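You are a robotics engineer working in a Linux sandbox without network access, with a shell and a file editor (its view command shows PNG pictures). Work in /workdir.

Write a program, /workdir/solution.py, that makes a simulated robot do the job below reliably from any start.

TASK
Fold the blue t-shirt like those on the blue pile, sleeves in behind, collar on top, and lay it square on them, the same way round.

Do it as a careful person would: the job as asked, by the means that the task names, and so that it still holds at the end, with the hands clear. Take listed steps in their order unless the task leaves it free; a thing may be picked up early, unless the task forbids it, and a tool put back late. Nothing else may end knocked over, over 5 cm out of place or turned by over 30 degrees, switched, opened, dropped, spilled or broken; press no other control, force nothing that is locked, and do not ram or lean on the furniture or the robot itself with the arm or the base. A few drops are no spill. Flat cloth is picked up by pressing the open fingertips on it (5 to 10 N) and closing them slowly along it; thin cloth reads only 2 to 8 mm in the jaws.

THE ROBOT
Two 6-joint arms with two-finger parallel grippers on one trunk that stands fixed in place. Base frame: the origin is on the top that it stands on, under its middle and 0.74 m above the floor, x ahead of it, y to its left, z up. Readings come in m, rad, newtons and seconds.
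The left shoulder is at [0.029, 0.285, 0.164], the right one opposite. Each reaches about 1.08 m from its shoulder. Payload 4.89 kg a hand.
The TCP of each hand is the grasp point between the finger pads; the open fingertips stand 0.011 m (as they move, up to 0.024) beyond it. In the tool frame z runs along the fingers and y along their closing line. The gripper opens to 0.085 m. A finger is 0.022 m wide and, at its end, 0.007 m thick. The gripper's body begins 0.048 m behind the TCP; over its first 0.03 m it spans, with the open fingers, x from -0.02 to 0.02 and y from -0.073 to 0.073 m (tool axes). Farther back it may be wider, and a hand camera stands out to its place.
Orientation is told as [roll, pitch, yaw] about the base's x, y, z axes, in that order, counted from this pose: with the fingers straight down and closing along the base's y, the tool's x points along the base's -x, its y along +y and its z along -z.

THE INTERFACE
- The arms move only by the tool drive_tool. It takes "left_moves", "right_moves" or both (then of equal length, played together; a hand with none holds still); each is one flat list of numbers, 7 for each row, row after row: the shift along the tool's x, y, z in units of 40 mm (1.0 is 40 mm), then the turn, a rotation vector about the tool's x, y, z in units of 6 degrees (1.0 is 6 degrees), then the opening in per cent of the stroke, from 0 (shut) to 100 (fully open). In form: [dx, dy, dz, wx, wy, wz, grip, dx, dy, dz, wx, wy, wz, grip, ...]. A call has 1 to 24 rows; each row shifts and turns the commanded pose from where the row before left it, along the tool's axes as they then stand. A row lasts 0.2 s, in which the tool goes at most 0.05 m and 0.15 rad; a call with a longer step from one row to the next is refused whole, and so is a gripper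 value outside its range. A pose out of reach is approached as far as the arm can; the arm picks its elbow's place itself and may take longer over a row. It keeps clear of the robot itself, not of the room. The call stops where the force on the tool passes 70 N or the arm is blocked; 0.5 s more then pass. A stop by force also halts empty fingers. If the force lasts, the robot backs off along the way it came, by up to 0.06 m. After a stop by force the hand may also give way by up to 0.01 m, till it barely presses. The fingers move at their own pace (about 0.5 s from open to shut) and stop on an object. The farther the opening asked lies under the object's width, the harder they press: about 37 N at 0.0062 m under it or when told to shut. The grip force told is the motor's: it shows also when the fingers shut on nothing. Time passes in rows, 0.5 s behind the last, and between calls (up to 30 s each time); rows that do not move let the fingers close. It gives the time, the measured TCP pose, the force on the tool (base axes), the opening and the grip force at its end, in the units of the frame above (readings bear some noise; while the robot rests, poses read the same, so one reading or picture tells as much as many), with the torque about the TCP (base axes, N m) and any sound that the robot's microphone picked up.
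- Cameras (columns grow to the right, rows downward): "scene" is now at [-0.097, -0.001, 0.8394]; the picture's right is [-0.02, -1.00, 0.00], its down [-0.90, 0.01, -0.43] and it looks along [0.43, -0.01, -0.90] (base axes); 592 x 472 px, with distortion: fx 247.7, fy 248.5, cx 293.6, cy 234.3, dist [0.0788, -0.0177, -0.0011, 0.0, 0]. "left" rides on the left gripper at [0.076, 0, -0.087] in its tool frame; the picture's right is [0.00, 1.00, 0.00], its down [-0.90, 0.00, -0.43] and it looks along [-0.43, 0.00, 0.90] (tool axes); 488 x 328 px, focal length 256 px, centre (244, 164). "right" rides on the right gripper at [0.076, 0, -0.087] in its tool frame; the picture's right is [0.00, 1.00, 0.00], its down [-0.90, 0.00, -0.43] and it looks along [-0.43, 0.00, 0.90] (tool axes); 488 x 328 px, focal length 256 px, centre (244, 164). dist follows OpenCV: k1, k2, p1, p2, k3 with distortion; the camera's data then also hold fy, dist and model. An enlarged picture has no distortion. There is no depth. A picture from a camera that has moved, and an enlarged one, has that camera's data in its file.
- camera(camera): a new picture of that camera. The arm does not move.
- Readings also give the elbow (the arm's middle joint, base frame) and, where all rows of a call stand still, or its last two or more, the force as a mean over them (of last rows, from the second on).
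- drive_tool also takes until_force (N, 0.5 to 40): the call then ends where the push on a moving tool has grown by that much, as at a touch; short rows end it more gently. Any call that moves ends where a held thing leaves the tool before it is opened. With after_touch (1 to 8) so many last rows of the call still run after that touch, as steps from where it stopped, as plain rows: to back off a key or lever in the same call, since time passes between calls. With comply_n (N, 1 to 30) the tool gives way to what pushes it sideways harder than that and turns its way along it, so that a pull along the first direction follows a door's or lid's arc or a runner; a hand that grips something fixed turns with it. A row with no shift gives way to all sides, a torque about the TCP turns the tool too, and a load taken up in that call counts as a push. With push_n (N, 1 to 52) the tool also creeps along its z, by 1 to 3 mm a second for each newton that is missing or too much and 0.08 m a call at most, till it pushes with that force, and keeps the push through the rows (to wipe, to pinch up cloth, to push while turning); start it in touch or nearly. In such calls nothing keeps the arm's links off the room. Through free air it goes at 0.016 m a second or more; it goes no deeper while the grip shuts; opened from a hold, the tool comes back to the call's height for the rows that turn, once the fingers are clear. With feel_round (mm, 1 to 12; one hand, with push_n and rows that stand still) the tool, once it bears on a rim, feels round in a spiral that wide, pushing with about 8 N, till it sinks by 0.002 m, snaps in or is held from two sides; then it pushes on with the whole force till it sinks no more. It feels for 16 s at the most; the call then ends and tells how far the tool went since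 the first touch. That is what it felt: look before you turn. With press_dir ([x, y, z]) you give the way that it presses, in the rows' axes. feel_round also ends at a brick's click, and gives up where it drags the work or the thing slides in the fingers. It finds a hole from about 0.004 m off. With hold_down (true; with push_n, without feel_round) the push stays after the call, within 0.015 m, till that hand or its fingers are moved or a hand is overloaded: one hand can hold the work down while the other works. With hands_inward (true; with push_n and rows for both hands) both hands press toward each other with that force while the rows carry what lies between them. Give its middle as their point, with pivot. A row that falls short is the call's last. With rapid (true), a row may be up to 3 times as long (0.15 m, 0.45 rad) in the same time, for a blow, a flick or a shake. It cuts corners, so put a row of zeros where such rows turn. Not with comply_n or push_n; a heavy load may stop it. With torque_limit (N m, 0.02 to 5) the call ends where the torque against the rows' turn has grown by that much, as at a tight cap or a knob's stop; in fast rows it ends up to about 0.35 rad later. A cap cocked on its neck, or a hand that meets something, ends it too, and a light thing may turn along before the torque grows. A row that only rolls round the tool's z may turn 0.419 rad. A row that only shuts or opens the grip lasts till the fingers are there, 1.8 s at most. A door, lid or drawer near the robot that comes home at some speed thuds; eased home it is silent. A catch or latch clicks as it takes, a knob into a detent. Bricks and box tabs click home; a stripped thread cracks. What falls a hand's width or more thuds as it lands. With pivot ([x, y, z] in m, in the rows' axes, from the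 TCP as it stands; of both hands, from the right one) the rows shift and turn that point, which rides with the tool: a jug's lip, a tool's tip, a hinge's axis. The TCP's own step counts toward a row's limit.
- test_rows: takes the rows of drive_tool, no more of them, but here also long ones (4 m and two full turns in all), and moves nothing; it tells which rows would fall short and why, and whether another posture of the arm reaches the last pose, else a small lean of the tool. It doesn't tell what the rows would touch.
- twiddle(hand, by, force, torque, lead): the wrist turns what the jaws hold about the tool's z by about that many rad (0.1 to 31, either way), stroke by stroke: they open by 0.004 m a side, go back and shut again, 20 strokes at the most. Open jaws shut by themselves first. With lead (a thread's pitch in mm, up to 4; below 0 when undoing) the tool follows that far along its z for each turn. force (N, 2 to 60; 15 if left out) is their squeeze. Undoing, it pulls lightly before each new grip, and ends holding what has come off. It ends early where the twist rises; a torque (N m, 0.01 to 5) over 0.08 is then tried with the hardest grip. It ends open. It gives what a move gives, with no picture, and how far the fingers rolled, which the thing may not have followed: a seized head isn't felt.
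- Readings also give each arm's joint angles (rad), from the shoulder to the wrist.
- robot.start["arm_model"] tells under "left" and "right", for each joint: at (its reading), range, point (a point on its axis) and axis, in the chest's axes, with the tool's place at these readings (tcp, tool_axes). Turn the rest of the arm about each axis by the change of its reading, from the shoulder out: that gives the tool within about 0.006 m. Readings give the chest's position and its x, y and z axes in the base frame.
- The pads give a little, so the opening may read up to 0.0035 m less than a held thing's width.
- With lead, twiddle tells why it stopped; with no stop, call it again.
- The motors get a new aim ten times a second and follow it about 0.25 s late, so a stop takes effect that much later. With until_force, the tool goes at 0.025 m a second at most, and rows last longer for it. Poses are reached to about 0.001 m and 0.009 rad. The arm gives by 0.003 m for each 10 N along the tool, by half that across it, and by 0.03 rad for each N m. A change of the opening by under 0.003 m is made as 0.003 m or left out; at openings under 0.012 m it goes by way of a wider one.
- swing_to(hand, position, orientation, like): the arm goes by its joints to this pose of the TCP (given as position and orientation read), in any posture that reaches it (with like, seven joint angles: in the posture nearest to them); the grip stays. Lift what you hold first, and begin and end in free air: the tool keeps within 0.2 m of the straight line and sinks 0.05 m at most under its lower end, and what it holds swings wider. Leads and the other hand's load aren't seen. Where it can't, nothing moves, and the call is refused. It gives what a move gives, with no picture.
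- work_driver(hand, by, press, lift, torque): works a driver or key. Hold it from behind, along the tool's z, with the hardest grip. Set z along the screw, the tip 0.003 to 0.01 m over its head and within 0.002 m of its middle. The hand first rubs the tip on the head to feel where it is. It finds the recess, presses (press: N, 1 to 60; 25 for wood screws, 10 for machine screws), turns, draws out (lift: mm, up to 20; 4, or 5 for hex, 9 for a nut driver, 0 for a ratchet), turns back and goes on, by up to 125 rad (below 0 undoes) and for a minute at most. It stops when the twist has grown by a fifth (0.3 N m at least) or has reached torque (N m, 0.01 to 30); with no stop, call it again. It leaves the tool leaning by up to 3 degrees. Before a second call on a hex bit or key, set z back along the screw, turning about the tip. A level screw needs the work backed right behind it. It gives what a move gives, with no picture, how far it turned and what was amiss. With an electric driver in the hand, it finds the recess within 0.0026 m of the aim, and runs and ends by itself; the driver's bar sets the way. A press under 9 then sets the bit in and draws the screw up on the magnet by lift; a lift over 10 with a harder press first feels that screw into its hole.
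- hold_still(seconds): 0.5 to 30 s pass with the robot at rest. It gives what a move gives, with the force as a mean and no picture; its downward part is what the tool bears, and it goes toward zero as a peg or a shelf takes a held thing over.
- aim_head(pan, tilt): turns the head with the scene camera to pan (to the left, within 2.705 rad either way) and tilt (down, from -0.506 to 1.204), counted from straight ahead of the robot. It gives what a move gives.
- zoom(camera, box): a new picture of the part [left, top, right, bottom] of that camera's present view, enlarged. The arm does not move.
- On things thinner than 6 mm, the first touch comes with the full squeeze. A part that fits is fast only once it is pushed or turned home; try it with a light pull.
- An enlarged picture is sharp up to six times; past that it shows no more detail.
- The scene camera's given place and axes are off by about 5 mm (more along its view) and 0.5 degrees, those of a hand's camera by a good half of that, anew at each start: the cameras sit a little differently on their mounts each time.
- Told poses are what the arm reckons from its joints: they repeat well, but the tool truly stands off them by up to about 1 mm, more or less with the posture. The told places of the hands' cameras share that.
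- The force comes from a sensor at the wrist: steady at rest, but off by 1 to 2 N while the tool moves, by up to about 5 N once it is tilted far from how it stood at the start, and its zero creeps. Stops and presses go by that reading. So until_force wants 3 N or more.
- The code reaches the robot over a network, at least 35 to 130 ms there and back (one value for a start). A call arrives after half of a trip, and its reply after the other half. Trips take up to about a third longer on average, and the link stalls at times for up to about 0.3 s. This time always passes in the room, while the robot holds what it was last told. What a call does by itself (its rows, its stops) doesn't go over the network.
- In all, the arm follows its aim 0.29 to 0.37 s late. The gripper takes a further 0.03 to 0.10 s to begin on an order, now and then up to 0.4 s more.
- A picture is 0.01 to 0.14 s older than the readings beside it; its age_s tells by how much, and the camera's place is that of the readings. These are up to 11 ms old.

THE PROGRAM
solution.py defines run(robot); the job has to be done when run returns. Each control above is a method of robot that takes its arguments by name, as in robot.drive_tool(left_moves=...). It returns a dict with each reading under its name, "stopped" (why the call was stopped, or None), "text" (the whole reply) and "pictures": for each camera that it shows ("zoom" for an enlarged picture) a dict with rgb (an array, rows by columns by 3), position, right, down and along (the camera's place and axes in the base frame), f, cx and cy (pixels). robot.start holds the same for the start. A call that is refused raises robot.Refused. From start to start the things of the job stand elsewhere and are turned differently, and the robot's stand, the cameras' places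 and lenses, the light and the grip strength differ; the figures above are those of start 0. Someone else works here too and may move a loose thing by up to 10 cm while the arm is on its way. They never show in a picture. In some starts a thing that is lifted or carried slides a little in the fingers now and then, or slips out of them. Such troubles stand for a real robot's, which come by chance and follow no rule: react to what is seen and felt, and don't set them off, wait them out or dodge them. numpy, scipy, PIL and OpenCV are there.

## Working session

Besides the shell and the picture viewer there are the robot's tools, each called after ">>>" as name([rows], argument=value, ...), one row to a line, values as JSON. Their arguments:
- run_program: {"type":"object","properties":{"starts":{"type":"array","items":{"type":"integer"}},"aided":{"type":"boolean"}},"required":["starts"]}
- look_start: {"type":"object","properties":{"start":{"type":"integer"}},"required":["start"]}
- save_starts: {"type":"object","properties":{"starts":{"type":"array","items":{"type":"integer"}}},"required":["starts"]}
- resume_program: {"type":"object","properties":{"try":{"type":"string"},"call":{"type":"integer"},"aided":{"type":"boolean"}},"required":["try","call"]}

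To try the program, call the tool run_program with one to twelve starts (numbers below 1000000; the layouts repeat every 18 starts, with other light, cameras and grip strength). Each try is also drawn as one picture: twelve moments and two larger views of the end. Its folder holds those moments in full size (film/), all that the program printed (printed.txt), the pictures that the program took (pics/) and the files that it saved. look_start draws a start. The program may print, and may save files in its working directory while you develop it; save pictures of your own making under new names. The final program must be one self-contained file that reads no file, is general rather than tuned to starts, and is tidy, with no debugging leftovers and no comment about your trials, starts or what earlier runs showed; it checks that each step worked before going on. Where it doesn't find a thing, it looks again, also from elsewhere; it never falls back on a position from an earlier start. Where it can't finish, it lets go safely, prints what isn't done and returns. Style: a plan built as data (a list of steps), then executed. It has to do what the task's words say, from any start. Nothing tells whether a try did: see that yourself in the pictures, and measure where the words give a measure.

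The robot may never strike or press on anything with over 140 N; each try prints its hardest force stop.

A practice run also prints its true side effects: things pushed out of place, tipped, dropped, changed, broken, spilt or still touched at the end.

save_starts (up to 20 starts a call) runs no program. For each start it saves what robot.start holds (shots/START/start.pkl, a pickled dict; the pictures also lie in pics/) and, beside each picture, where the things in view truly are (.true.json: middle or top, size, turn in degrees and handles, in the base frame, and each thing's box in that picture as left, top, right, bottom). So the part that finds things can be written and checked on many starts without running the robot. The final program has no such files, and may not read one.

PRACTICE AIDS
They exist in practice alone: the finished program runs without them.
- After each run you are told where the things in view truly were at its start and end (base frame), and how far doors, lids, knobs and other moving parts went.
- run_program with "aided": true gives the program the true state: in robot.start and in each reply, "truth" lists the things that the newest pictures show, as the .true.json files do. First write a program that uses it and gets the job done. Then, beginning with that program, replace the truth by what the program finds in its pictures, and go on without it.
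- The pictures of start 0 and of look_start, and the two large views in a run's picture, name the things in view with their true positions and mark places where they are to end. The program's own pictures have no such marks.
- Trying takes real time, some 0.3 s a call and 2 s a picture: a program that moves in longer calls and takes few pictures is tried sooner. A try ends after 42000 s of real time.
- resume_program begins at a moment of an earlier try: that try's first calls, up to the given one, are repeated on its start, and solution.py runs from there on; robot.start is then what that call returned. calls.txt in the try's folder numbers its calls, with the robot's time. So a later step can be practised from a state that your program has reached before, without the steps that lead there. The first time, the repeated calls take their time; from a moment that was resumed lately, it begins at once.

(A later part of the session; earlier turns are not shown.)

View /workdir/my/sheet0.png

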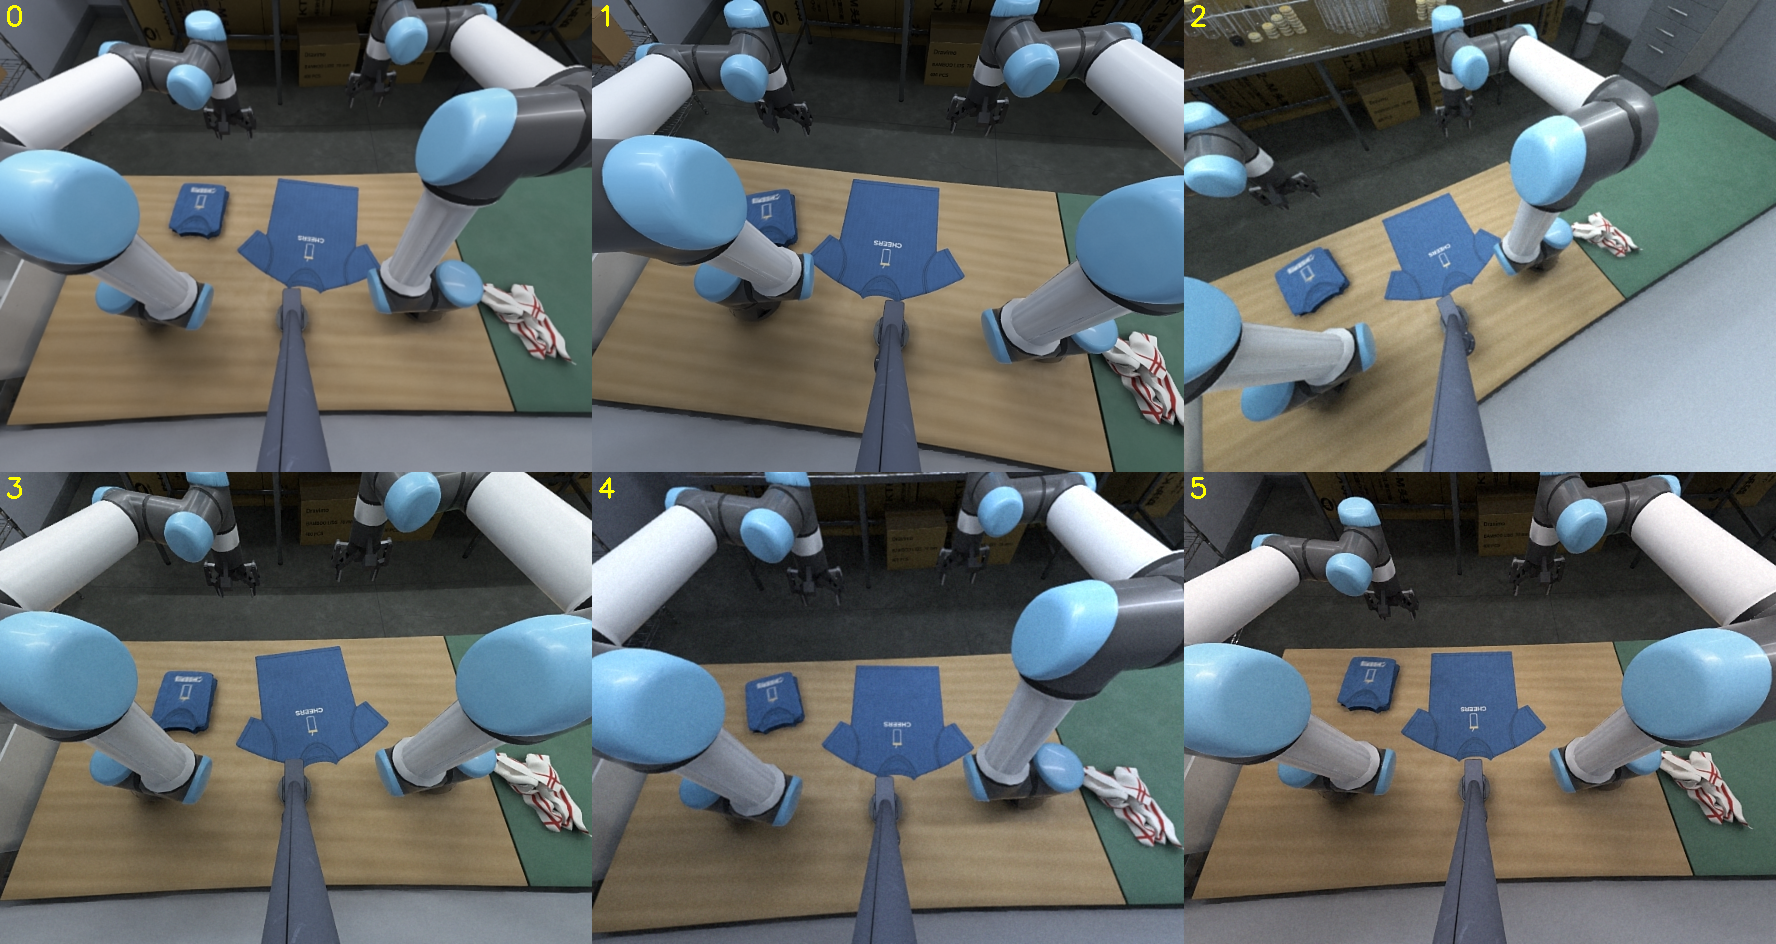

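View /workdir/my/sheet1.png

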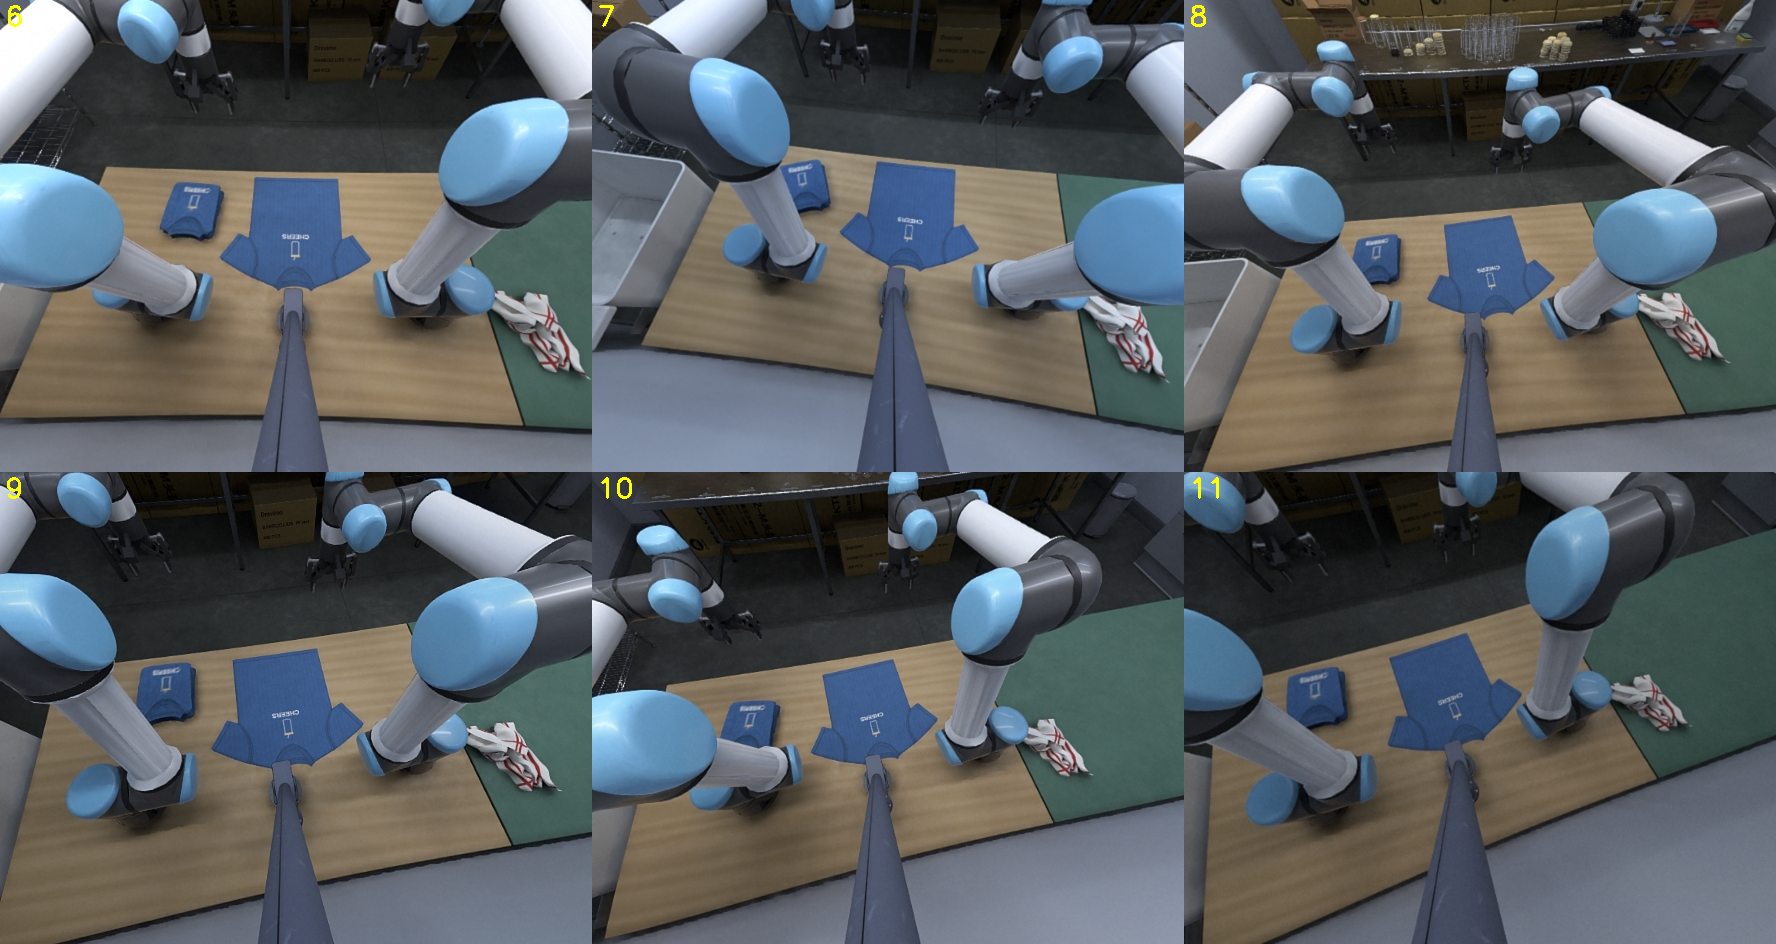

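View /workdir/my/sheet2.png

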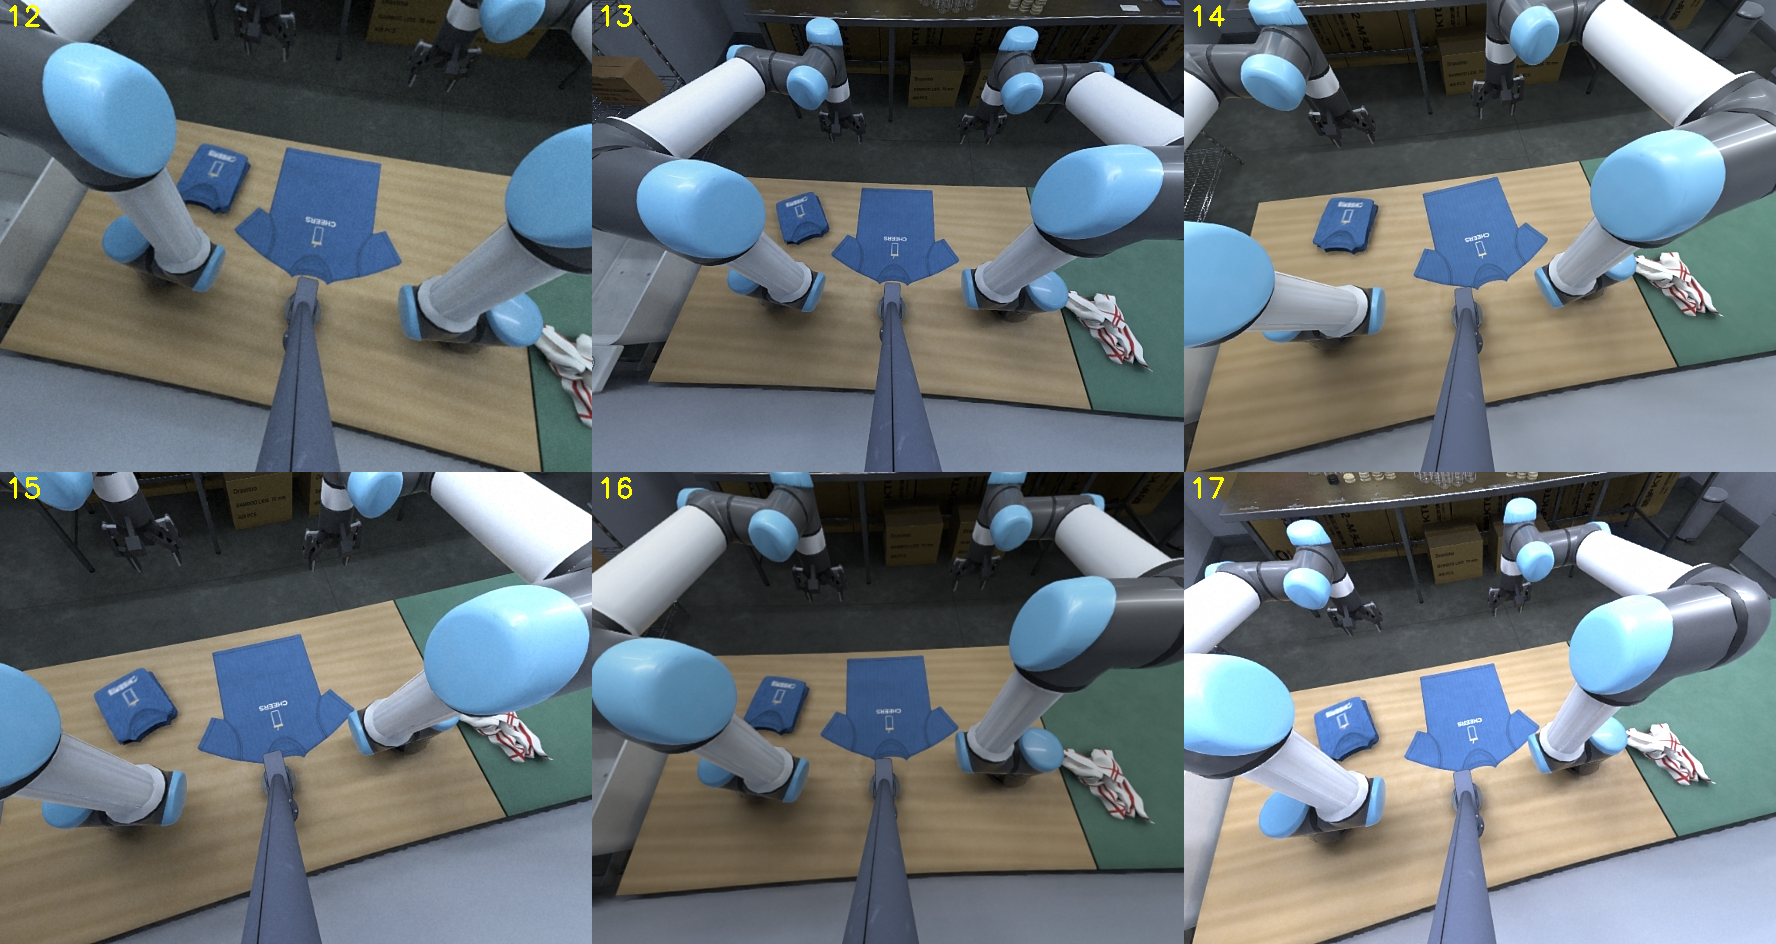

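```bash
cd /workdir; cat > lib0.py <<'EOF'
import numpy as np, cv2, time
from scipy.spatial.transform import Rotation as Rot, Slerp
R0 = np.diag([-1.,1.,-1.])
def rmat(rpy): return Rot.from_euler('xyz', rpy).as_matrix() @ R0
def rpy_of(R): return Rot.from_matrix(R @ R0.T).as_euler('xyz')
HANDS=('left','right')
class Bot:
    def __init__(s, robot):
        s.r=robot; s.last=robot.start
        s.grip={h:min(100.,max(0.,100*robot.start[h+'_finger_gap']/0.085)) for h in HANDS}
        for h in HANDS:
            if s.grip[h]<12: s.grip[h]=0.
    def pose(s,h):
        return np.array(s.last[h+'_position']), rmat(s.last[h+'_orientation'])
    def note(s,res):
        if 'left_position' in res: s.last=res
        return res
    def rows(s,h,poses):
        p,R=s.pose(h); out=[]
        for q,Q,g in poses:
            out+=list(R.T@(q-p)/0.04)+list(Rot.from_matrix(R.T@Q).as_rotvec()/np.radians(6))+[g]
            p,R=q,Q
        return [float(v) for v in out]
    def play(s,tracks,**kw):
        n=len(next(iter(tracks.values())))
        for i in range(0,n,24):
            args={h+'_moves':s.rows(h,t[i:i+24]) for h,t in tracks.items()}
            res=s.note(s.r.drive_tool(**args,**kw))
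            for h,t in tracks.items(): s.grip[h]=t[i:i+24][-1][2]
            if res['stopped']:
                print('stopped:',res['stopped']); break
        return res
    def path(s,ways,step=0.04,turn=0.12,**kw):
        """ways: {hand:[(p,R or None,grip or None),...]} equal length"""
        cur={h:(*s.pose(h),s.grip[h]) for h in ways}
        tr={h:[] for h in ways}
        for k in range(len(next(iter(ways.values())))):
            nxt={}
            n=1
            for h in ways:
                w=list(ways[h][k])+[None,None]
                p,R,g=cur[h]
                q=p if w[0] is None else np.array(w[0],float); Q=R if w[1] is None else w[1]; G=g if w[2] is None else w[2]
                nxt[h]=(q,Q,G)
                n=max(n,int(np.ceil(np.linalg.norm(q-p)/step)),int(np.ceil(Rot.from_matrix(R.T@Q).magnitude()/turn)))
            for h in ways:
                p,R,g=cur[h]; q,Q,G=nxt[h]
                v=Rot.from_matrix(R.T@Q).as_rotvec()
                for i in range(1,n+1):
                    tr[h].append((p+(q-p)*i/n,R@Rot.from_rotvec(v*i/n).as_matrix(),g+(G-g)*i/n))
            cur=nxt
        return s.play(tr,**kw)
    def go(s,step=0.04,kw={},**hands):
        return s.path({h:[w] for h,w in hands.items()},step=step,**kw)
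    def show(s,tag=''):
        L=s.last
        print(tag,'t=%.1f'%L['t'],*['| %s p%s o%s F%s gap %.4f gf %.0f'%(h[0],L[h+'_position'],np.round(L[h+'_orientation'],2).tolist(),np.round(L[h+'_ft_force'],1).tolist(),L[h+'_finger_gap'],L[h+'_grasp_force']) for h in HANDS])
def project(pic,P):
    P=np.atleast_2d(P)-pic['position']
    x=P@pic['right']/(P@pic['along']); y=P@pic['down']/(P@pic['along'])
    if pic.get('dist') is not None:
        k1,k2,p1,p2,k3=pic['dist']; r2=x*x+y*y; k=1+k1*r2+k2*r2*r2+k3*r2**3
        x,y=x*k+2*p1*x*y+p2*(r2+2*x*x), y*k+p1*(r2+2*y*y)+2*p2*x*y
    return np.stack([pic['f']*x+pic['cx'],pic.get('fy',pic['f'])*y+pic['cy']],1)
EOF
cat > mk.sh <<'EOF'
#!/bin/bash
cat lib0.py "$1" > solution.py
EOF
chmod +x mk.sh
cat > e1.py <<'EOF'
def run(robot):
    b=Bot(robot)
    r=robot.zoom(camera='scene',box=[220,160,400,304]); print(r.keys()); print(r['text']); print({k:(v if k!='rgb' else v.shape) for k,v in r['pictures']['zoom'].items()})
    r=robot.zoom(camera='scene',box=[150,170,250,250])
    t0=time.time()
    r=b.go(left=([0.46,0.34,0.22],),right=([0.40,-0.08,0.35],)); print(r['text'],list(r['pictures'])); b.show()
    r=robot.camera(camera='left'); r=robot.camera(camera='right')
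    r=b.go(left=([0.42,0.34,0.20],rmat([0,0.45,0])),right=([0.30,-0.08,0.35],rmat([0,0.45,0]))); b.show()
    r=robot.camera(camera='left'); r=robot.camera(camera='right')
    r=robot.test_rows(right_moves=b.rows('right',[(np.array([0.3,-0.1,0.1]),rmat([0,0,0]),100),(np.array([0.1,-0.1,0.05]),rmat([0,0,0]),100),(np.array([0.3,0.45,0.05]),rmat([0,0,0]),100)])); print(r)
    r=b.go(left=([0.42,0.40,0.25],rmat([0,0,0])),right=([0.5,-0.3,0.25],rmat([0,0,0]))); b.show()
    r=b.go(left=([0.36,0.15,0.10],rmat([0,0,np.pi/2])));b.show()
    r=b.go(left=([0.36,0.25,0.07],rmat([0.7,0,0])@R0@rmat([0,0,np.pi/2])));b.show()
    r=robot.camera(camera='left')
EOF
./mk.sh e1.py
```

```text
(no output)
```

>>> run_program(starts=[0], aided=true)

```text
start 0: the program ran to its end; ended at 12 s after 13 calls; force stops 0; side effects: none; picture: runs/002_start0/film.png
truly, at the start (base frame, m): blue t-shirt middle [0.303, -0.078, 0.002], its own corners (two of the hem, then the upper outer ends) [[0.505, -0.279, 0.002], [0.558, 0.049, 0.002], [0.23, 0.189, 0.003], [0.149, -0.309, 0.003]], the middle of its top edge [0.103, -0.046, 0.002], 100% lying open; folded blue t-shirt middle [0.402, 0.343, 0.031], turned 85.0 degrees; folded blue t-shirt middle [0.392, 0.345, 0.01], turned 82.0 degrees
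truly, at the end (base frame, m): blue t-shirt middle [0.303, -0.078, 0.002], its own corners (two of the hem, then the upper outer ends) [[0.505, -0.279, 0.002], [0.558, 0.049, 0.002], [0.23, 0.189, 0.003], [0.149, -0.309, 0.003]], the middle of its top edge [0.103, -0.046, 0.002], 100% lying open; folded blue t-shirt middle [0.402, 0.343, 0.031], turned 85.0 degrees; folded blue t-shirt middle [0.392, 0.345, 0.01], turned 82.0 degrees
3]
right_ft_torque: [-0.13, 0.07, -0.02]
right_finger_gap: 0.0853
right_grasp_force: 0.1
right_joint angles: [0.504, -0.072, 0.0, 1.632, 1.56, 1.573, 0.504]
right_elbow: [0.0299, -0.4289, 0.5879]
left joints allow a turn about the tool's z of: [2.793, -3.142]
right joints allow a turn about the tool's z of: [2.443, -3.491]
chest position: [-0.0001, 0.0, 0.1639]
chest axes: [[1.0, 0.0, 0.0], [0.0, 1.0, 0.0], [0.0, 0.0, 1.0]]
head pan, tilt: [-0.016, 1.124] []
 t=2.8 | l p[0.4601, 0.3397, 0.2194] o[0.0, -0.0, 0.0] F[-0.1, -0.1, -0.2] gap 0.0853 gf 0 | r p[0.3995, -0.0799, 0.3499] o[-0.0, 0.0, 0.0] F[0.6, 1.0, -0.3] gap 0.0853 gf 0
 t=4.5 | l p[0.42, 0.3406, 0.2002] o[0.0, 0.45, 0.0] F[0.7, -0.7, -0.2] gap 0.0853 gf 0 | r p[0.3009, -0.0803, 0.3507] o[0.0, 0.45, 0.0] F[0.6, -0.3, -0.1] gap 0.0853 gf 0
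{'stopped': None, 'text': 'right hand would fall short: row 3 (row 3: the arm would meet the other arm; short by 0.27 m and 0.0 rad; no clear posture reaches the last pose from here; it does with the tool turned by [0.192, -0.192, 0.0] rad about the base axes)', 'right hand would fall short': 'row 3 (row 3: the arm would meet the other arm; short by 0.27 m and 0.0 rad; no clear posture reaches the last pose from here; it does with the tool turned by [0.192, -0.192, 0.0] rad about the base axes)', 'truth': [{'name': 'blue t-shirt', 'centre': [0.303, -0.078, 0.002], 'corners': [[0.558, 0.049, 0.002], [0.23, 0.189, 0.003], [0.149, -0.309, 0.003], [0.505, -0.279, 0.002]], 'top_z': 0.009, 'own_corners': [[0.505, -0.279, 0.002], [0.558, 0.049, 0.002], [0.23, 0.189, 0.003], [0.149, -0.309, 0.003]], 'lies_open': 1.0, 'neck': [0.103, -0.046, 0.002]}, {'name': 'folded blue t-shirt', 'centre': [0.402, 0.343, 0.031], 'size': [0.189, 0.229, 0.021], 'yaw': 85.0, 'tilt': 0, 'foot_top_z': [0.021, 0.042]}, {'name': 'folded blue t-shirt', 'centre': [0.392, 0.345, 0.01], 'size': [0.189, 0.229, 0.021], 'yaw': 82.0, 'tilt': 0, 'foot_top_z': [-0.002, 0.022]}], 'pictures': {}}
 t=7.0 | l p[0.42, 0.3993, 0.2497] o[-0.0, 0.0, 0.0] F[0.1, -0.3, -0.1] gap 0.0853 gf 0 | r p[0.5, -0.2998, 0.2488] o[0.0, 0.0, 0.0] F[-0.1, 1.2, 0.2] gap 0.0853 gf 0
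 t=10.4 | l p[0.3592, 0.15, 0.1001] o[0.01, -0.0, 1.57] F[-0.1, 0.7, 0.2] gap 0.0853 gf 0 | r p[0.4999, -0.2999, 0.2493] o[-0.0, 0.0, 0.0] F[-0.4, 0.9, 0.1] gap 0.0853 gf 0
 t=12.3 | l p[0.3601, 0.2504, 0.0708] o[-0.01, -0.7, 1.57] F[-0.2, -0.1, -0.8] gap 0.0853 gf 0 | r p[0.4999, -0.2999, 0.2493] o[-0.0, 0.0, 0.0] F[-0.4, 0.6, 0.3] gap 0.0853 gf 0
```

```bash
cd /workdir; ls -R runs | head -50; cat runs/002_start0/calls.txt | cut -c1-200; head -c 1500 runs/002_start0/printed.txt
```

```text
runs:
002_start0

runs/002_start0:
calls.txt
film
film.png
pics
printed.txt
solution.py

runs/002_start0/film:
00_0s.png
01_0s.png
02_7s.png
03_7s.png
04_7s.png
05_7s.png
06_12s.png
07_12s.png
08_12s.png
09_12s.png
10_12s.png
11_12s.png

runs/002_start0/pics:
000_left.json
000_left.png
000_right.json
000_right.png
000_scene.json
000_scene.png
001_zoom.json
001_zoom.png
002_zoom.json
002_zoom.png
004_left.json
004_left.png
005_right.json
005_right.png
007_left.json
007_left.png
008_right.json
008_right.png
015_left.json
015_left.png
1 0.1 s zoom
2 0.1 s zoom
3 2.8 s drive_tool
4 2.8 s camera
5 2.9 s camera
6 4.5 s drive_tool
7 4.6 s camera
8 4.7 s camera
9 4.7 s test_rows
10 7.0 s drive_tool
11 10.4 s drive_tool
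12 12.3 s drive_tool
13 12.4 s camera
dict_keys(['stopped', 'text', '3.32 times; it has an f, cx and cy of its own', 'truth', 'pictures'])
3.32 times; it has an f, cx and cy of its own
{'position': array([-0.097 , -0.001 ,  0.8394]), 'right': array([-0.0164, -0.9999,  0.    ]), 'down': array([-0.9018,  0.0147, -0.4319]), 'along': array([ 0.4318, -0.0071, -0.9019]), 'f': 823.5, 'cx': 243.1, 'cy': 245.2, 'age_s': 0.016, 'rgb': (476, 592, 3)}
t: 2.8
left_position: [0.4601, 0.3397, 0.2194]
left_orientation: [0.0, -0.002, 0.0]
left_ft_force: [-0.1, -0.1, -0.2]
left_ft_torque: [0.01, -0.03, 0.0]
left_finger_gap: 0.0853
left_grasp_force: 0.1
left_joint angles: [-0.138, -0.211, 0.0, 2.087, 1.878, 1.571, -0.138]
left_elbow: [-0.0269, 0.4012, 0.5801]
right_position: [0.3995, -0.0799, 0.3499]
right_orientation: [-0.002, 0.0, 0.0]
right_ft_force: [0.6, 1.0, -0.3]
right_ft_torque: [-0.13, 0.07, -0.02]
right_finger_gap: 0.0853
right_grasp_force: 0.1
right_joint angles: [0.504, -0.072, 0.0, 1.632, 1.56, 1.573, 0.504]
right_elbow: [0.0299, -0.4289, 0.5879]
left joints allow a turn about the tool's z of: [2.793, -3.142]
right joints allow a turn about the tool's z of: [2.443, -3.491]
chest position: [-0.0001, 0.0, 0.1639]
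chest axes: [[1.0, 0.0, 0.0], [0.0, 1.0, 0.0], [0.0, 0.0, 1.0]]
head pan, tilt: [-0.016, 1.124] []
 t=2.8 | l p[0.4601, 0.3397, 0.2194] o[0.0, -0.0, 0.0] F[-0.1, -0.1, -0.2] gap 0.0853 gf 0 | r p[0.3995, -0.0799, 0.3499] o[-0.0, 0.0, 0.0] F[0.6, 1.0, -0.3] gap 0.0853 gf 0
 t=4.5 | l p[0.42, 0.3406, 0.2002] o[0.0
```

View /workdir/runs/002_start0/film.png

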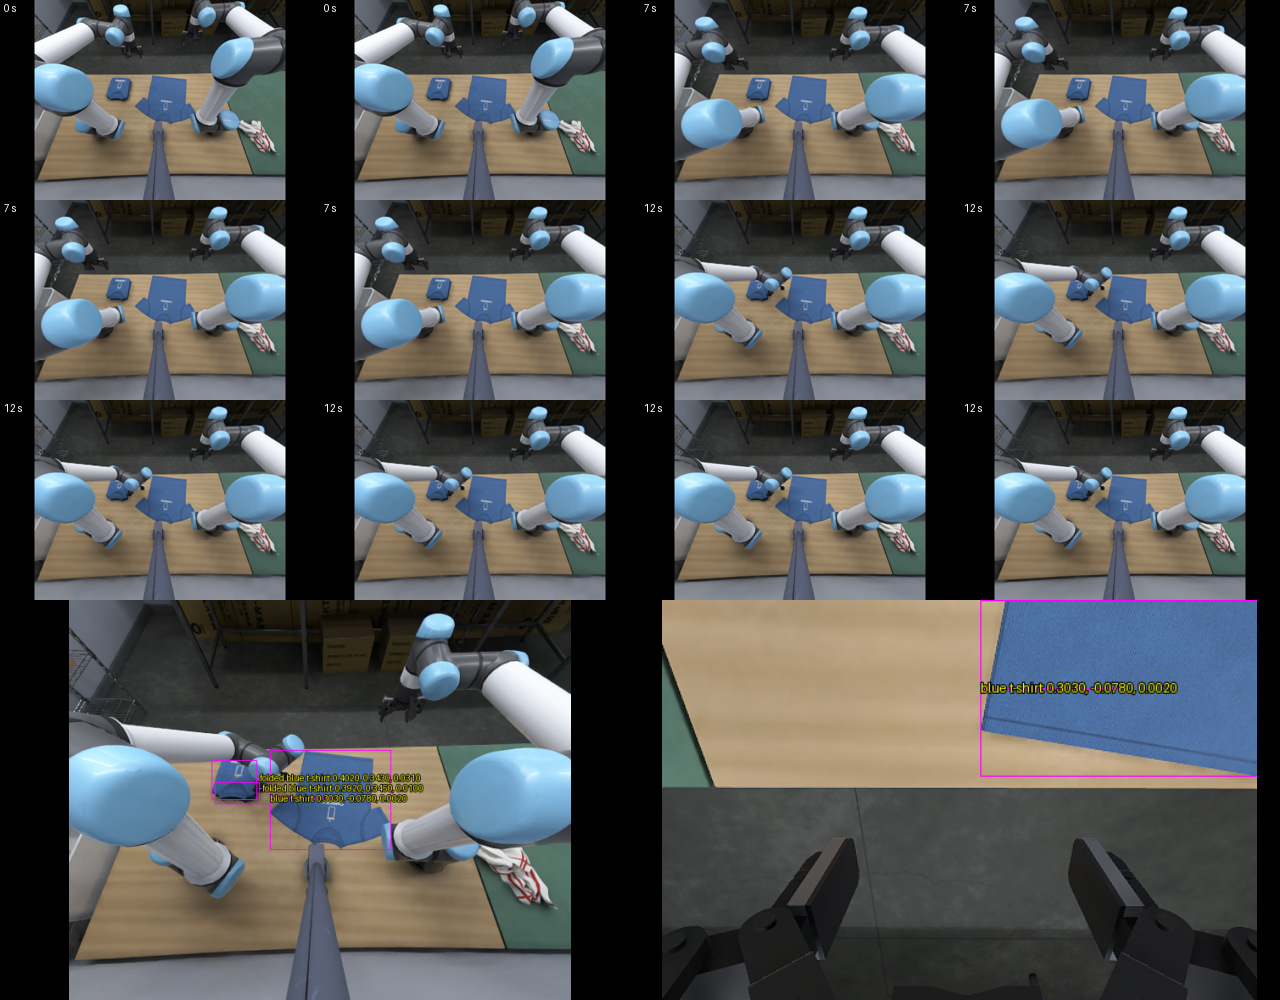

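```bash
cd /workdir; cat > mont.py <<'EOF'
import sys,glob,cv2,numpy as np,os
# usage: mont.py out cols width files...
out,cols,w=sys.argv[1],int(sys.argv[2]),int(sys.argv[3])
ims=[]
for f in sys.argv[4:]:
    im=cv2.imread(f); im=cv2.resize(im,(w,int(im.shape[0]*w/im.shape[1])),interpolation=cv2.INTER_AREA)
    cv2.putText(im,os.path.basename(f)[:-4],(3,14),0,0.45,(0,255,255),1); ims.append(im)
rows=[]
for i in range(0,len(ims),cols):
    r=ims[i:i+cols]; h=max(a.shape[0] for a in r)
    row=np.zeros((h,w*cols,3),np.uint8)
    for j,a in enumerate(r): row[:a.shape[0],j*w:(j+1)*w]=a
    rows.append(row)
cv2.imwrite(out,np.vstack(rows))
EOF
P=runs/002_start0/pics; python3 mont.py my/m.png 3 590 $P/001_zoom.png $P/002_zoom.png $P/007_left.png $P/008_right.png $P/015_left.png $P/005_right.png
```

```text
(no output)
```

View /workdir/my/m.png

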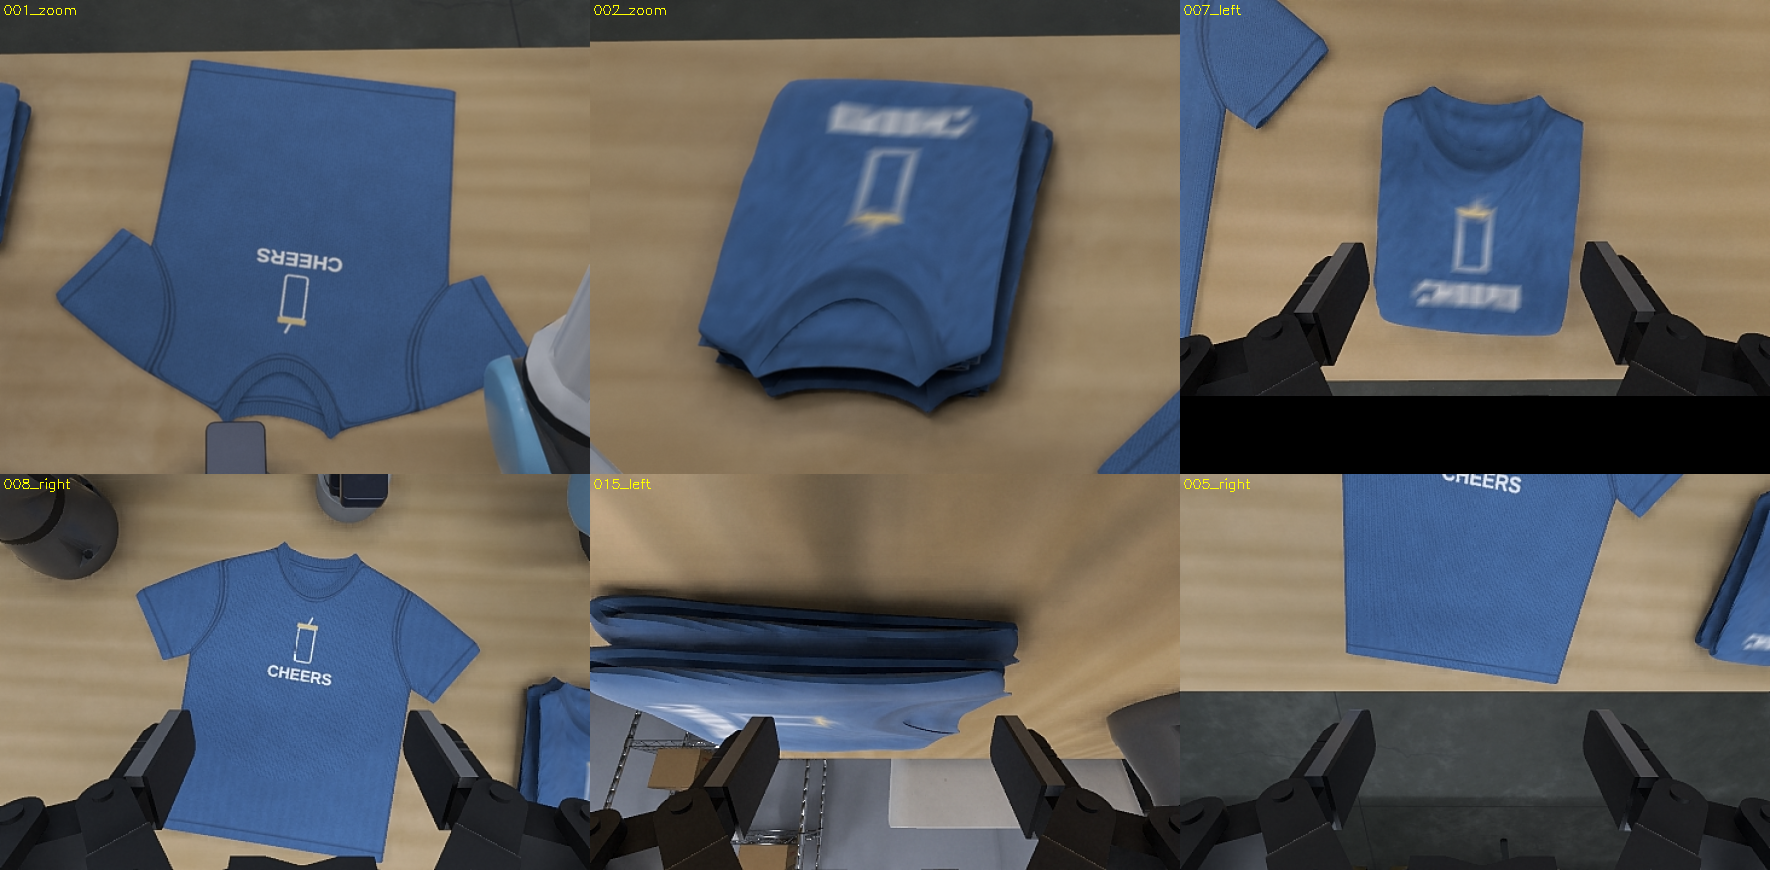

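```bash
cd /workdir; cat >> lib0.py <<'EOF'
def yaw(a): return rmat([0,0,a])
def shirt_truth(res):
    return [t for t in res['truth'] if t['name']=='blue t-shirt'][0]
def snap(b,box=None,c=(0.33,0.,0.05),half=0.36):
    pic=b.r.start['pictures']['scene'] if 'scene' in b.r.start.get('pictures',{}) else None
    if pic is None:
        if not hasattr(b,'scene'): b.scene=b.r.camera(camera='scene')['pictures']['scene']
        pic=b.scene
    u,v=project(pic,c)[0]; s=pic['f']*half/np.linalg.norm(np.array(c)-pic['position'])
    return b.r.zoom(camera='scene',box=[max(0,int(u-s)),max(0,int(v-s*.8)),min(591,int(u+s)),min(471,int(v+s*.8))])
def pinch(b,targets,opening=45,force=7,n=10,z0=0.0):
    b.path({h:[([p[0],p[1],z0+0.08],R,opening),([p[0],p[1],z0+0.032],R,opening)] for h,(p,R) in targets.items()}); b.show('above')
    b.play({h:[(*b.pose(h),opening)]*6 for h in targets},push_n=force); b.show('pressed')
    b.play({h:[(*b.pose(h),opening*(1-(i+1)/n)) for i in range(n)]+[(*b.pose(h),0)]*2 for h in targets},push_n=force); b.show('shut')
EOF
cat > e2.py <<'EOF'
def run(robot):
    b=Bot(robot)
    t0=time.time()
    T=shirt_truth(robot.start); c=np.array(T['own_corners'])
    hr,hl=c[0],c[1]; ey=(hl-hr)/np.linalg.norm(hl-hr); ex=np.cross(ey,[0,0,1]); a=np.arctan2(ex[1],ex[0])
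    pl=hl-0.035*ey-0.02*ex; pr=hr+0.035*ey-0.02*ex
    pinch(b,{'left':(pl,yaw(a)),'right':(pr,yaw(a))})
    robot.camera(camera='left'); snap(b)
    b.go(left=([pl[0]-0.02,pl[1],0.10],),right=([pr[0]-0.02,pr[1],0.10],)); b.show()
    robot.camera(camera='left'); snap(b)
    b.go(left=([0.45,0.14,0.3],yaw(0)),right=([0.45,-0.14,0.3],yaw(0))); b.show()
    snap(b,c=(0.35,0,0.15))
    b.go(left=([0.5,0.14,0.52],yaw(0)),right=([0.5,-0.14,0.52],yaw(0))); b.show()
    print(shirt_truth(snap(b,c=(0.5,0,0.25))))
    b.go(left=([0.56,0.14,0.46],yaw(0)),right=([0.56,-0.14,0.46],yaw(0))); b.show()
    print(shirt_truth(snap(b,c=(0.5,0,0.25))))
    b.path({h:[([0.45,y,0.33],),([0.3,y,0.17],),([0.14,y,0.04],)] for h,y in (('left',.14),('right',-.14))},step=0.025); b.show()
    print(shirt_truth(snap(b)))
    b.go(left=(None,None,50),right=(None,None,50))
    b.path({h:[([0.14,y,0.15],),([0.55,y*2.2,0.3],)] for h,y in (('left',.14),('right',-.14))}); b.show()
    print(shirt_truth(snap(b)))
    print(time.time()-t0)
EOF
./mk.sh e2.py
```

```text
(no output)
```

>>> run_program(starts=[5], aided=true)

```text
start 5: the program ran to its end; ended at 26 s after 20 calls; force stops 0; side effects: none; picture: runs/003_start5/film.png
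truly, at the start (base frame, m): blue t-shirt middle [0.309, -0.005, 0.002], its own corners (two of the hem, then the upper outer ends) [[0.54, -0.172, 0.002], [0.54, 0.161, 0.002], [0.194, 0.247, 0.003], [0.194, -0.257, 0.003]], the middle of its top edge [0.106, -0.005, 0.002], 100% lying open; folded blue t-shirt middle [0.396, 0.384, 0.031], turned 84.0 degrees; folded blue t-shirt middle [0.386, 0.386, 0.01], turned 81.0 degrees
truly, at the end (base frame, m): blue t-shirt middle [0.296, 0.007, 0.006], its own corners (two of the hem, then the upper outer ends) [[0.159, -0.103, 0.017], [0.167, 0.173, 0.012], [0.406, 0.2, 0.001], [0.407, -0.194, 0.009]], the middle of its top edge [0.491, -0.005, 0.004], 81% lying open; folded blue t-shirt middle [0.386, 0.386, 0.01], turned 81.0 degrees; folded blue t-shirt middle [0.396, 0.384, 0.031], turned 84.0 degrees
-0.2] gap 0.0037 gf 28 | r p[0.4992, -0.1371, 0.0962] o[0.0, 0.0, 0.0] F[-0.4, 3.6, -0.4] gap 0.0039 gf 28
 t=11.6 | l p[0.4501, 0.138, 0.3004] o[-0.0, 0.0, -0.0] F[-0.5, -7.5, -0.3] gap 0.0039 gf 28 | r p[0.449, -0.1375, 0.3001] o[0.01, 0.0, 0.0] F[-0.5, 7.2, -1.3] gap 0.0039 gf 28
 t=13.6 | l p[0.5004, 0.1385, 0.5198] o[0.0, 0.0, 0.0] F[-0.9, -8.2, 0.1] gap 0.0039 gf 27 | r p[0.4999, -0.1374, 0.5204] o[0.0, 0.0, 0.0] F[-0.8, 8.3, -1.2] gap 0.0039 gf 27
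{'name': 'blue t-shirt', 'centre': [0.475, -0.001, 0.309], 'corners': [[0.524, -0.148, 0.481], [0.52, 0.151, 0.476], [0.416, 0.151, 0.168], [0.42, -0.173, 0.169]], 'top_z': 0.509, 'own_corners': [[0.524, -0.148, 0.481], [0.52, 0.151, 0.476], [0.474, 0.172, 0.165], [0.481, -0.17, 0.17]], 'lies_open': 0.17, 'neck': [0.501, -0.002, 0.111]}
 t=14.9 | l p[0.5597, 0.1394, 0.4602] o[-0.0, 0.0, 0.0] F[-0.6, -10.1, -0.1] gap 0.0039 gf 28 | r p[0.5604, -0.1405, 0.4608] o[0.0, 0.0, 0.0] F[-0.1, 9.4, 0.4] gap 0.0039 gf 28
{'name': 'blue t-shirt', 'centre': [0.557, -0.002, 0.251], 'corners': [[0.599, -0.171, 0.13], [0.604, 0.17, 0.119], [0.534, 0.173, 0.103], [0.532, -0.177, 0.106]], 'top_z': 0.45, 'own_corners': [[0.585, -0.152, 0.422], [0.58, 0.152, 0.417], [0.594, 0.174, 0.113], [0.59, -0.173, 0.116]], 'lies_open': 0.14, 'neck': [0.569, -0.003, 0.054]}
 t=21.7 | l p[0.1396, 0.1412, 0.0392] o[0.0, 0.0, 0.0] F[-0.1, -11.0, 0.7] gap 0.0039 gf 28 | r p[0.1402, -0.1409, 0.0397] o[-0.0, 0.0, 0.0] F[0.1, 10.3, -0.1] gap 0.0039 gf 28
{'name': 'blue t-shirt', 'centre': [0.296, -0.002, 0.007], 'corners': [[0.418, -0.2, 0.016], [0.417, 0.202, 0.008], [0.123, 0.165, 0.001], [0.12, -0.167, 0.007]], 'top_z': 0.035, 'own_corners': [[0.164, -0.156, 0.006], [0.161, 0.157, 0.008], [0.402, 0.198, 0.001], [0.412, -0.196, 0.006]], 'lies_open': 0.81, 'neck': [0.493, -0.004, 0.002]}
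stopped: stopped in row 4 (left hand): the arm was blocked (upper arm on something outside); the commanded pose is now the measured one
 t=24.7 | l p[0.141, 0.142, 0.0975] o[0.0, 0.0, 0.0] F[0.3, -0.2, -0.2] gap 0.0428 gf 0 | r p[0.1404, -0.1419, 0.0981] o[-0.01, -0.0, 0.0] F[-0.3, 0.5, -0.7] gap 0.0432 gf 0
{'name': 'blue t-shirt', 'centre': [0.296, 0.007, 0.006], 'corners': [[0.422, 0.203, 0.005], [0.126, 0.176, 0.01], [0.114, -0.127, 0.013], [0.408, -0.203, 0.017]], 'top_z': 0.035, 'own_corners': [[0.159, -0.103, 0.017], [0.167, 0.173, 0.012], [0.406, 0.2, 0.001], [0.407, -0.194, 0.009]], 'lies_open': 0.81, 'neck': [0.491, -0.005, 0.004]}
599.4679281711578
```

```bash
cd /workdir; R=$(ls -d runs/* | tail -1); ls $R/pics/*.png; python3 mont.py my/m.png 3 590 $(ls $R/pics/*.png | grep -v 000_)
```

```text
runs/003_start5/pics/000_left.png
runs/003_start5/pics/000_right.png
runs/003_start5/pics/000_scene.png
runs/003_start5/pics/005_left.png
runs/003_start5/pics/006_zoom.png
runs/003_start5/pics/008_left.png
runs/003_start5/pics/009_zoom.png
runs/003_start5/pics/011_zoom.png
runs/003_start5/pics/014_zoom.png
runs/003_start5/pics/016_zoom.png
runs/003_start5/pics/020_zoom.png
runs/003_start5/pics/023_zoom.png
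```

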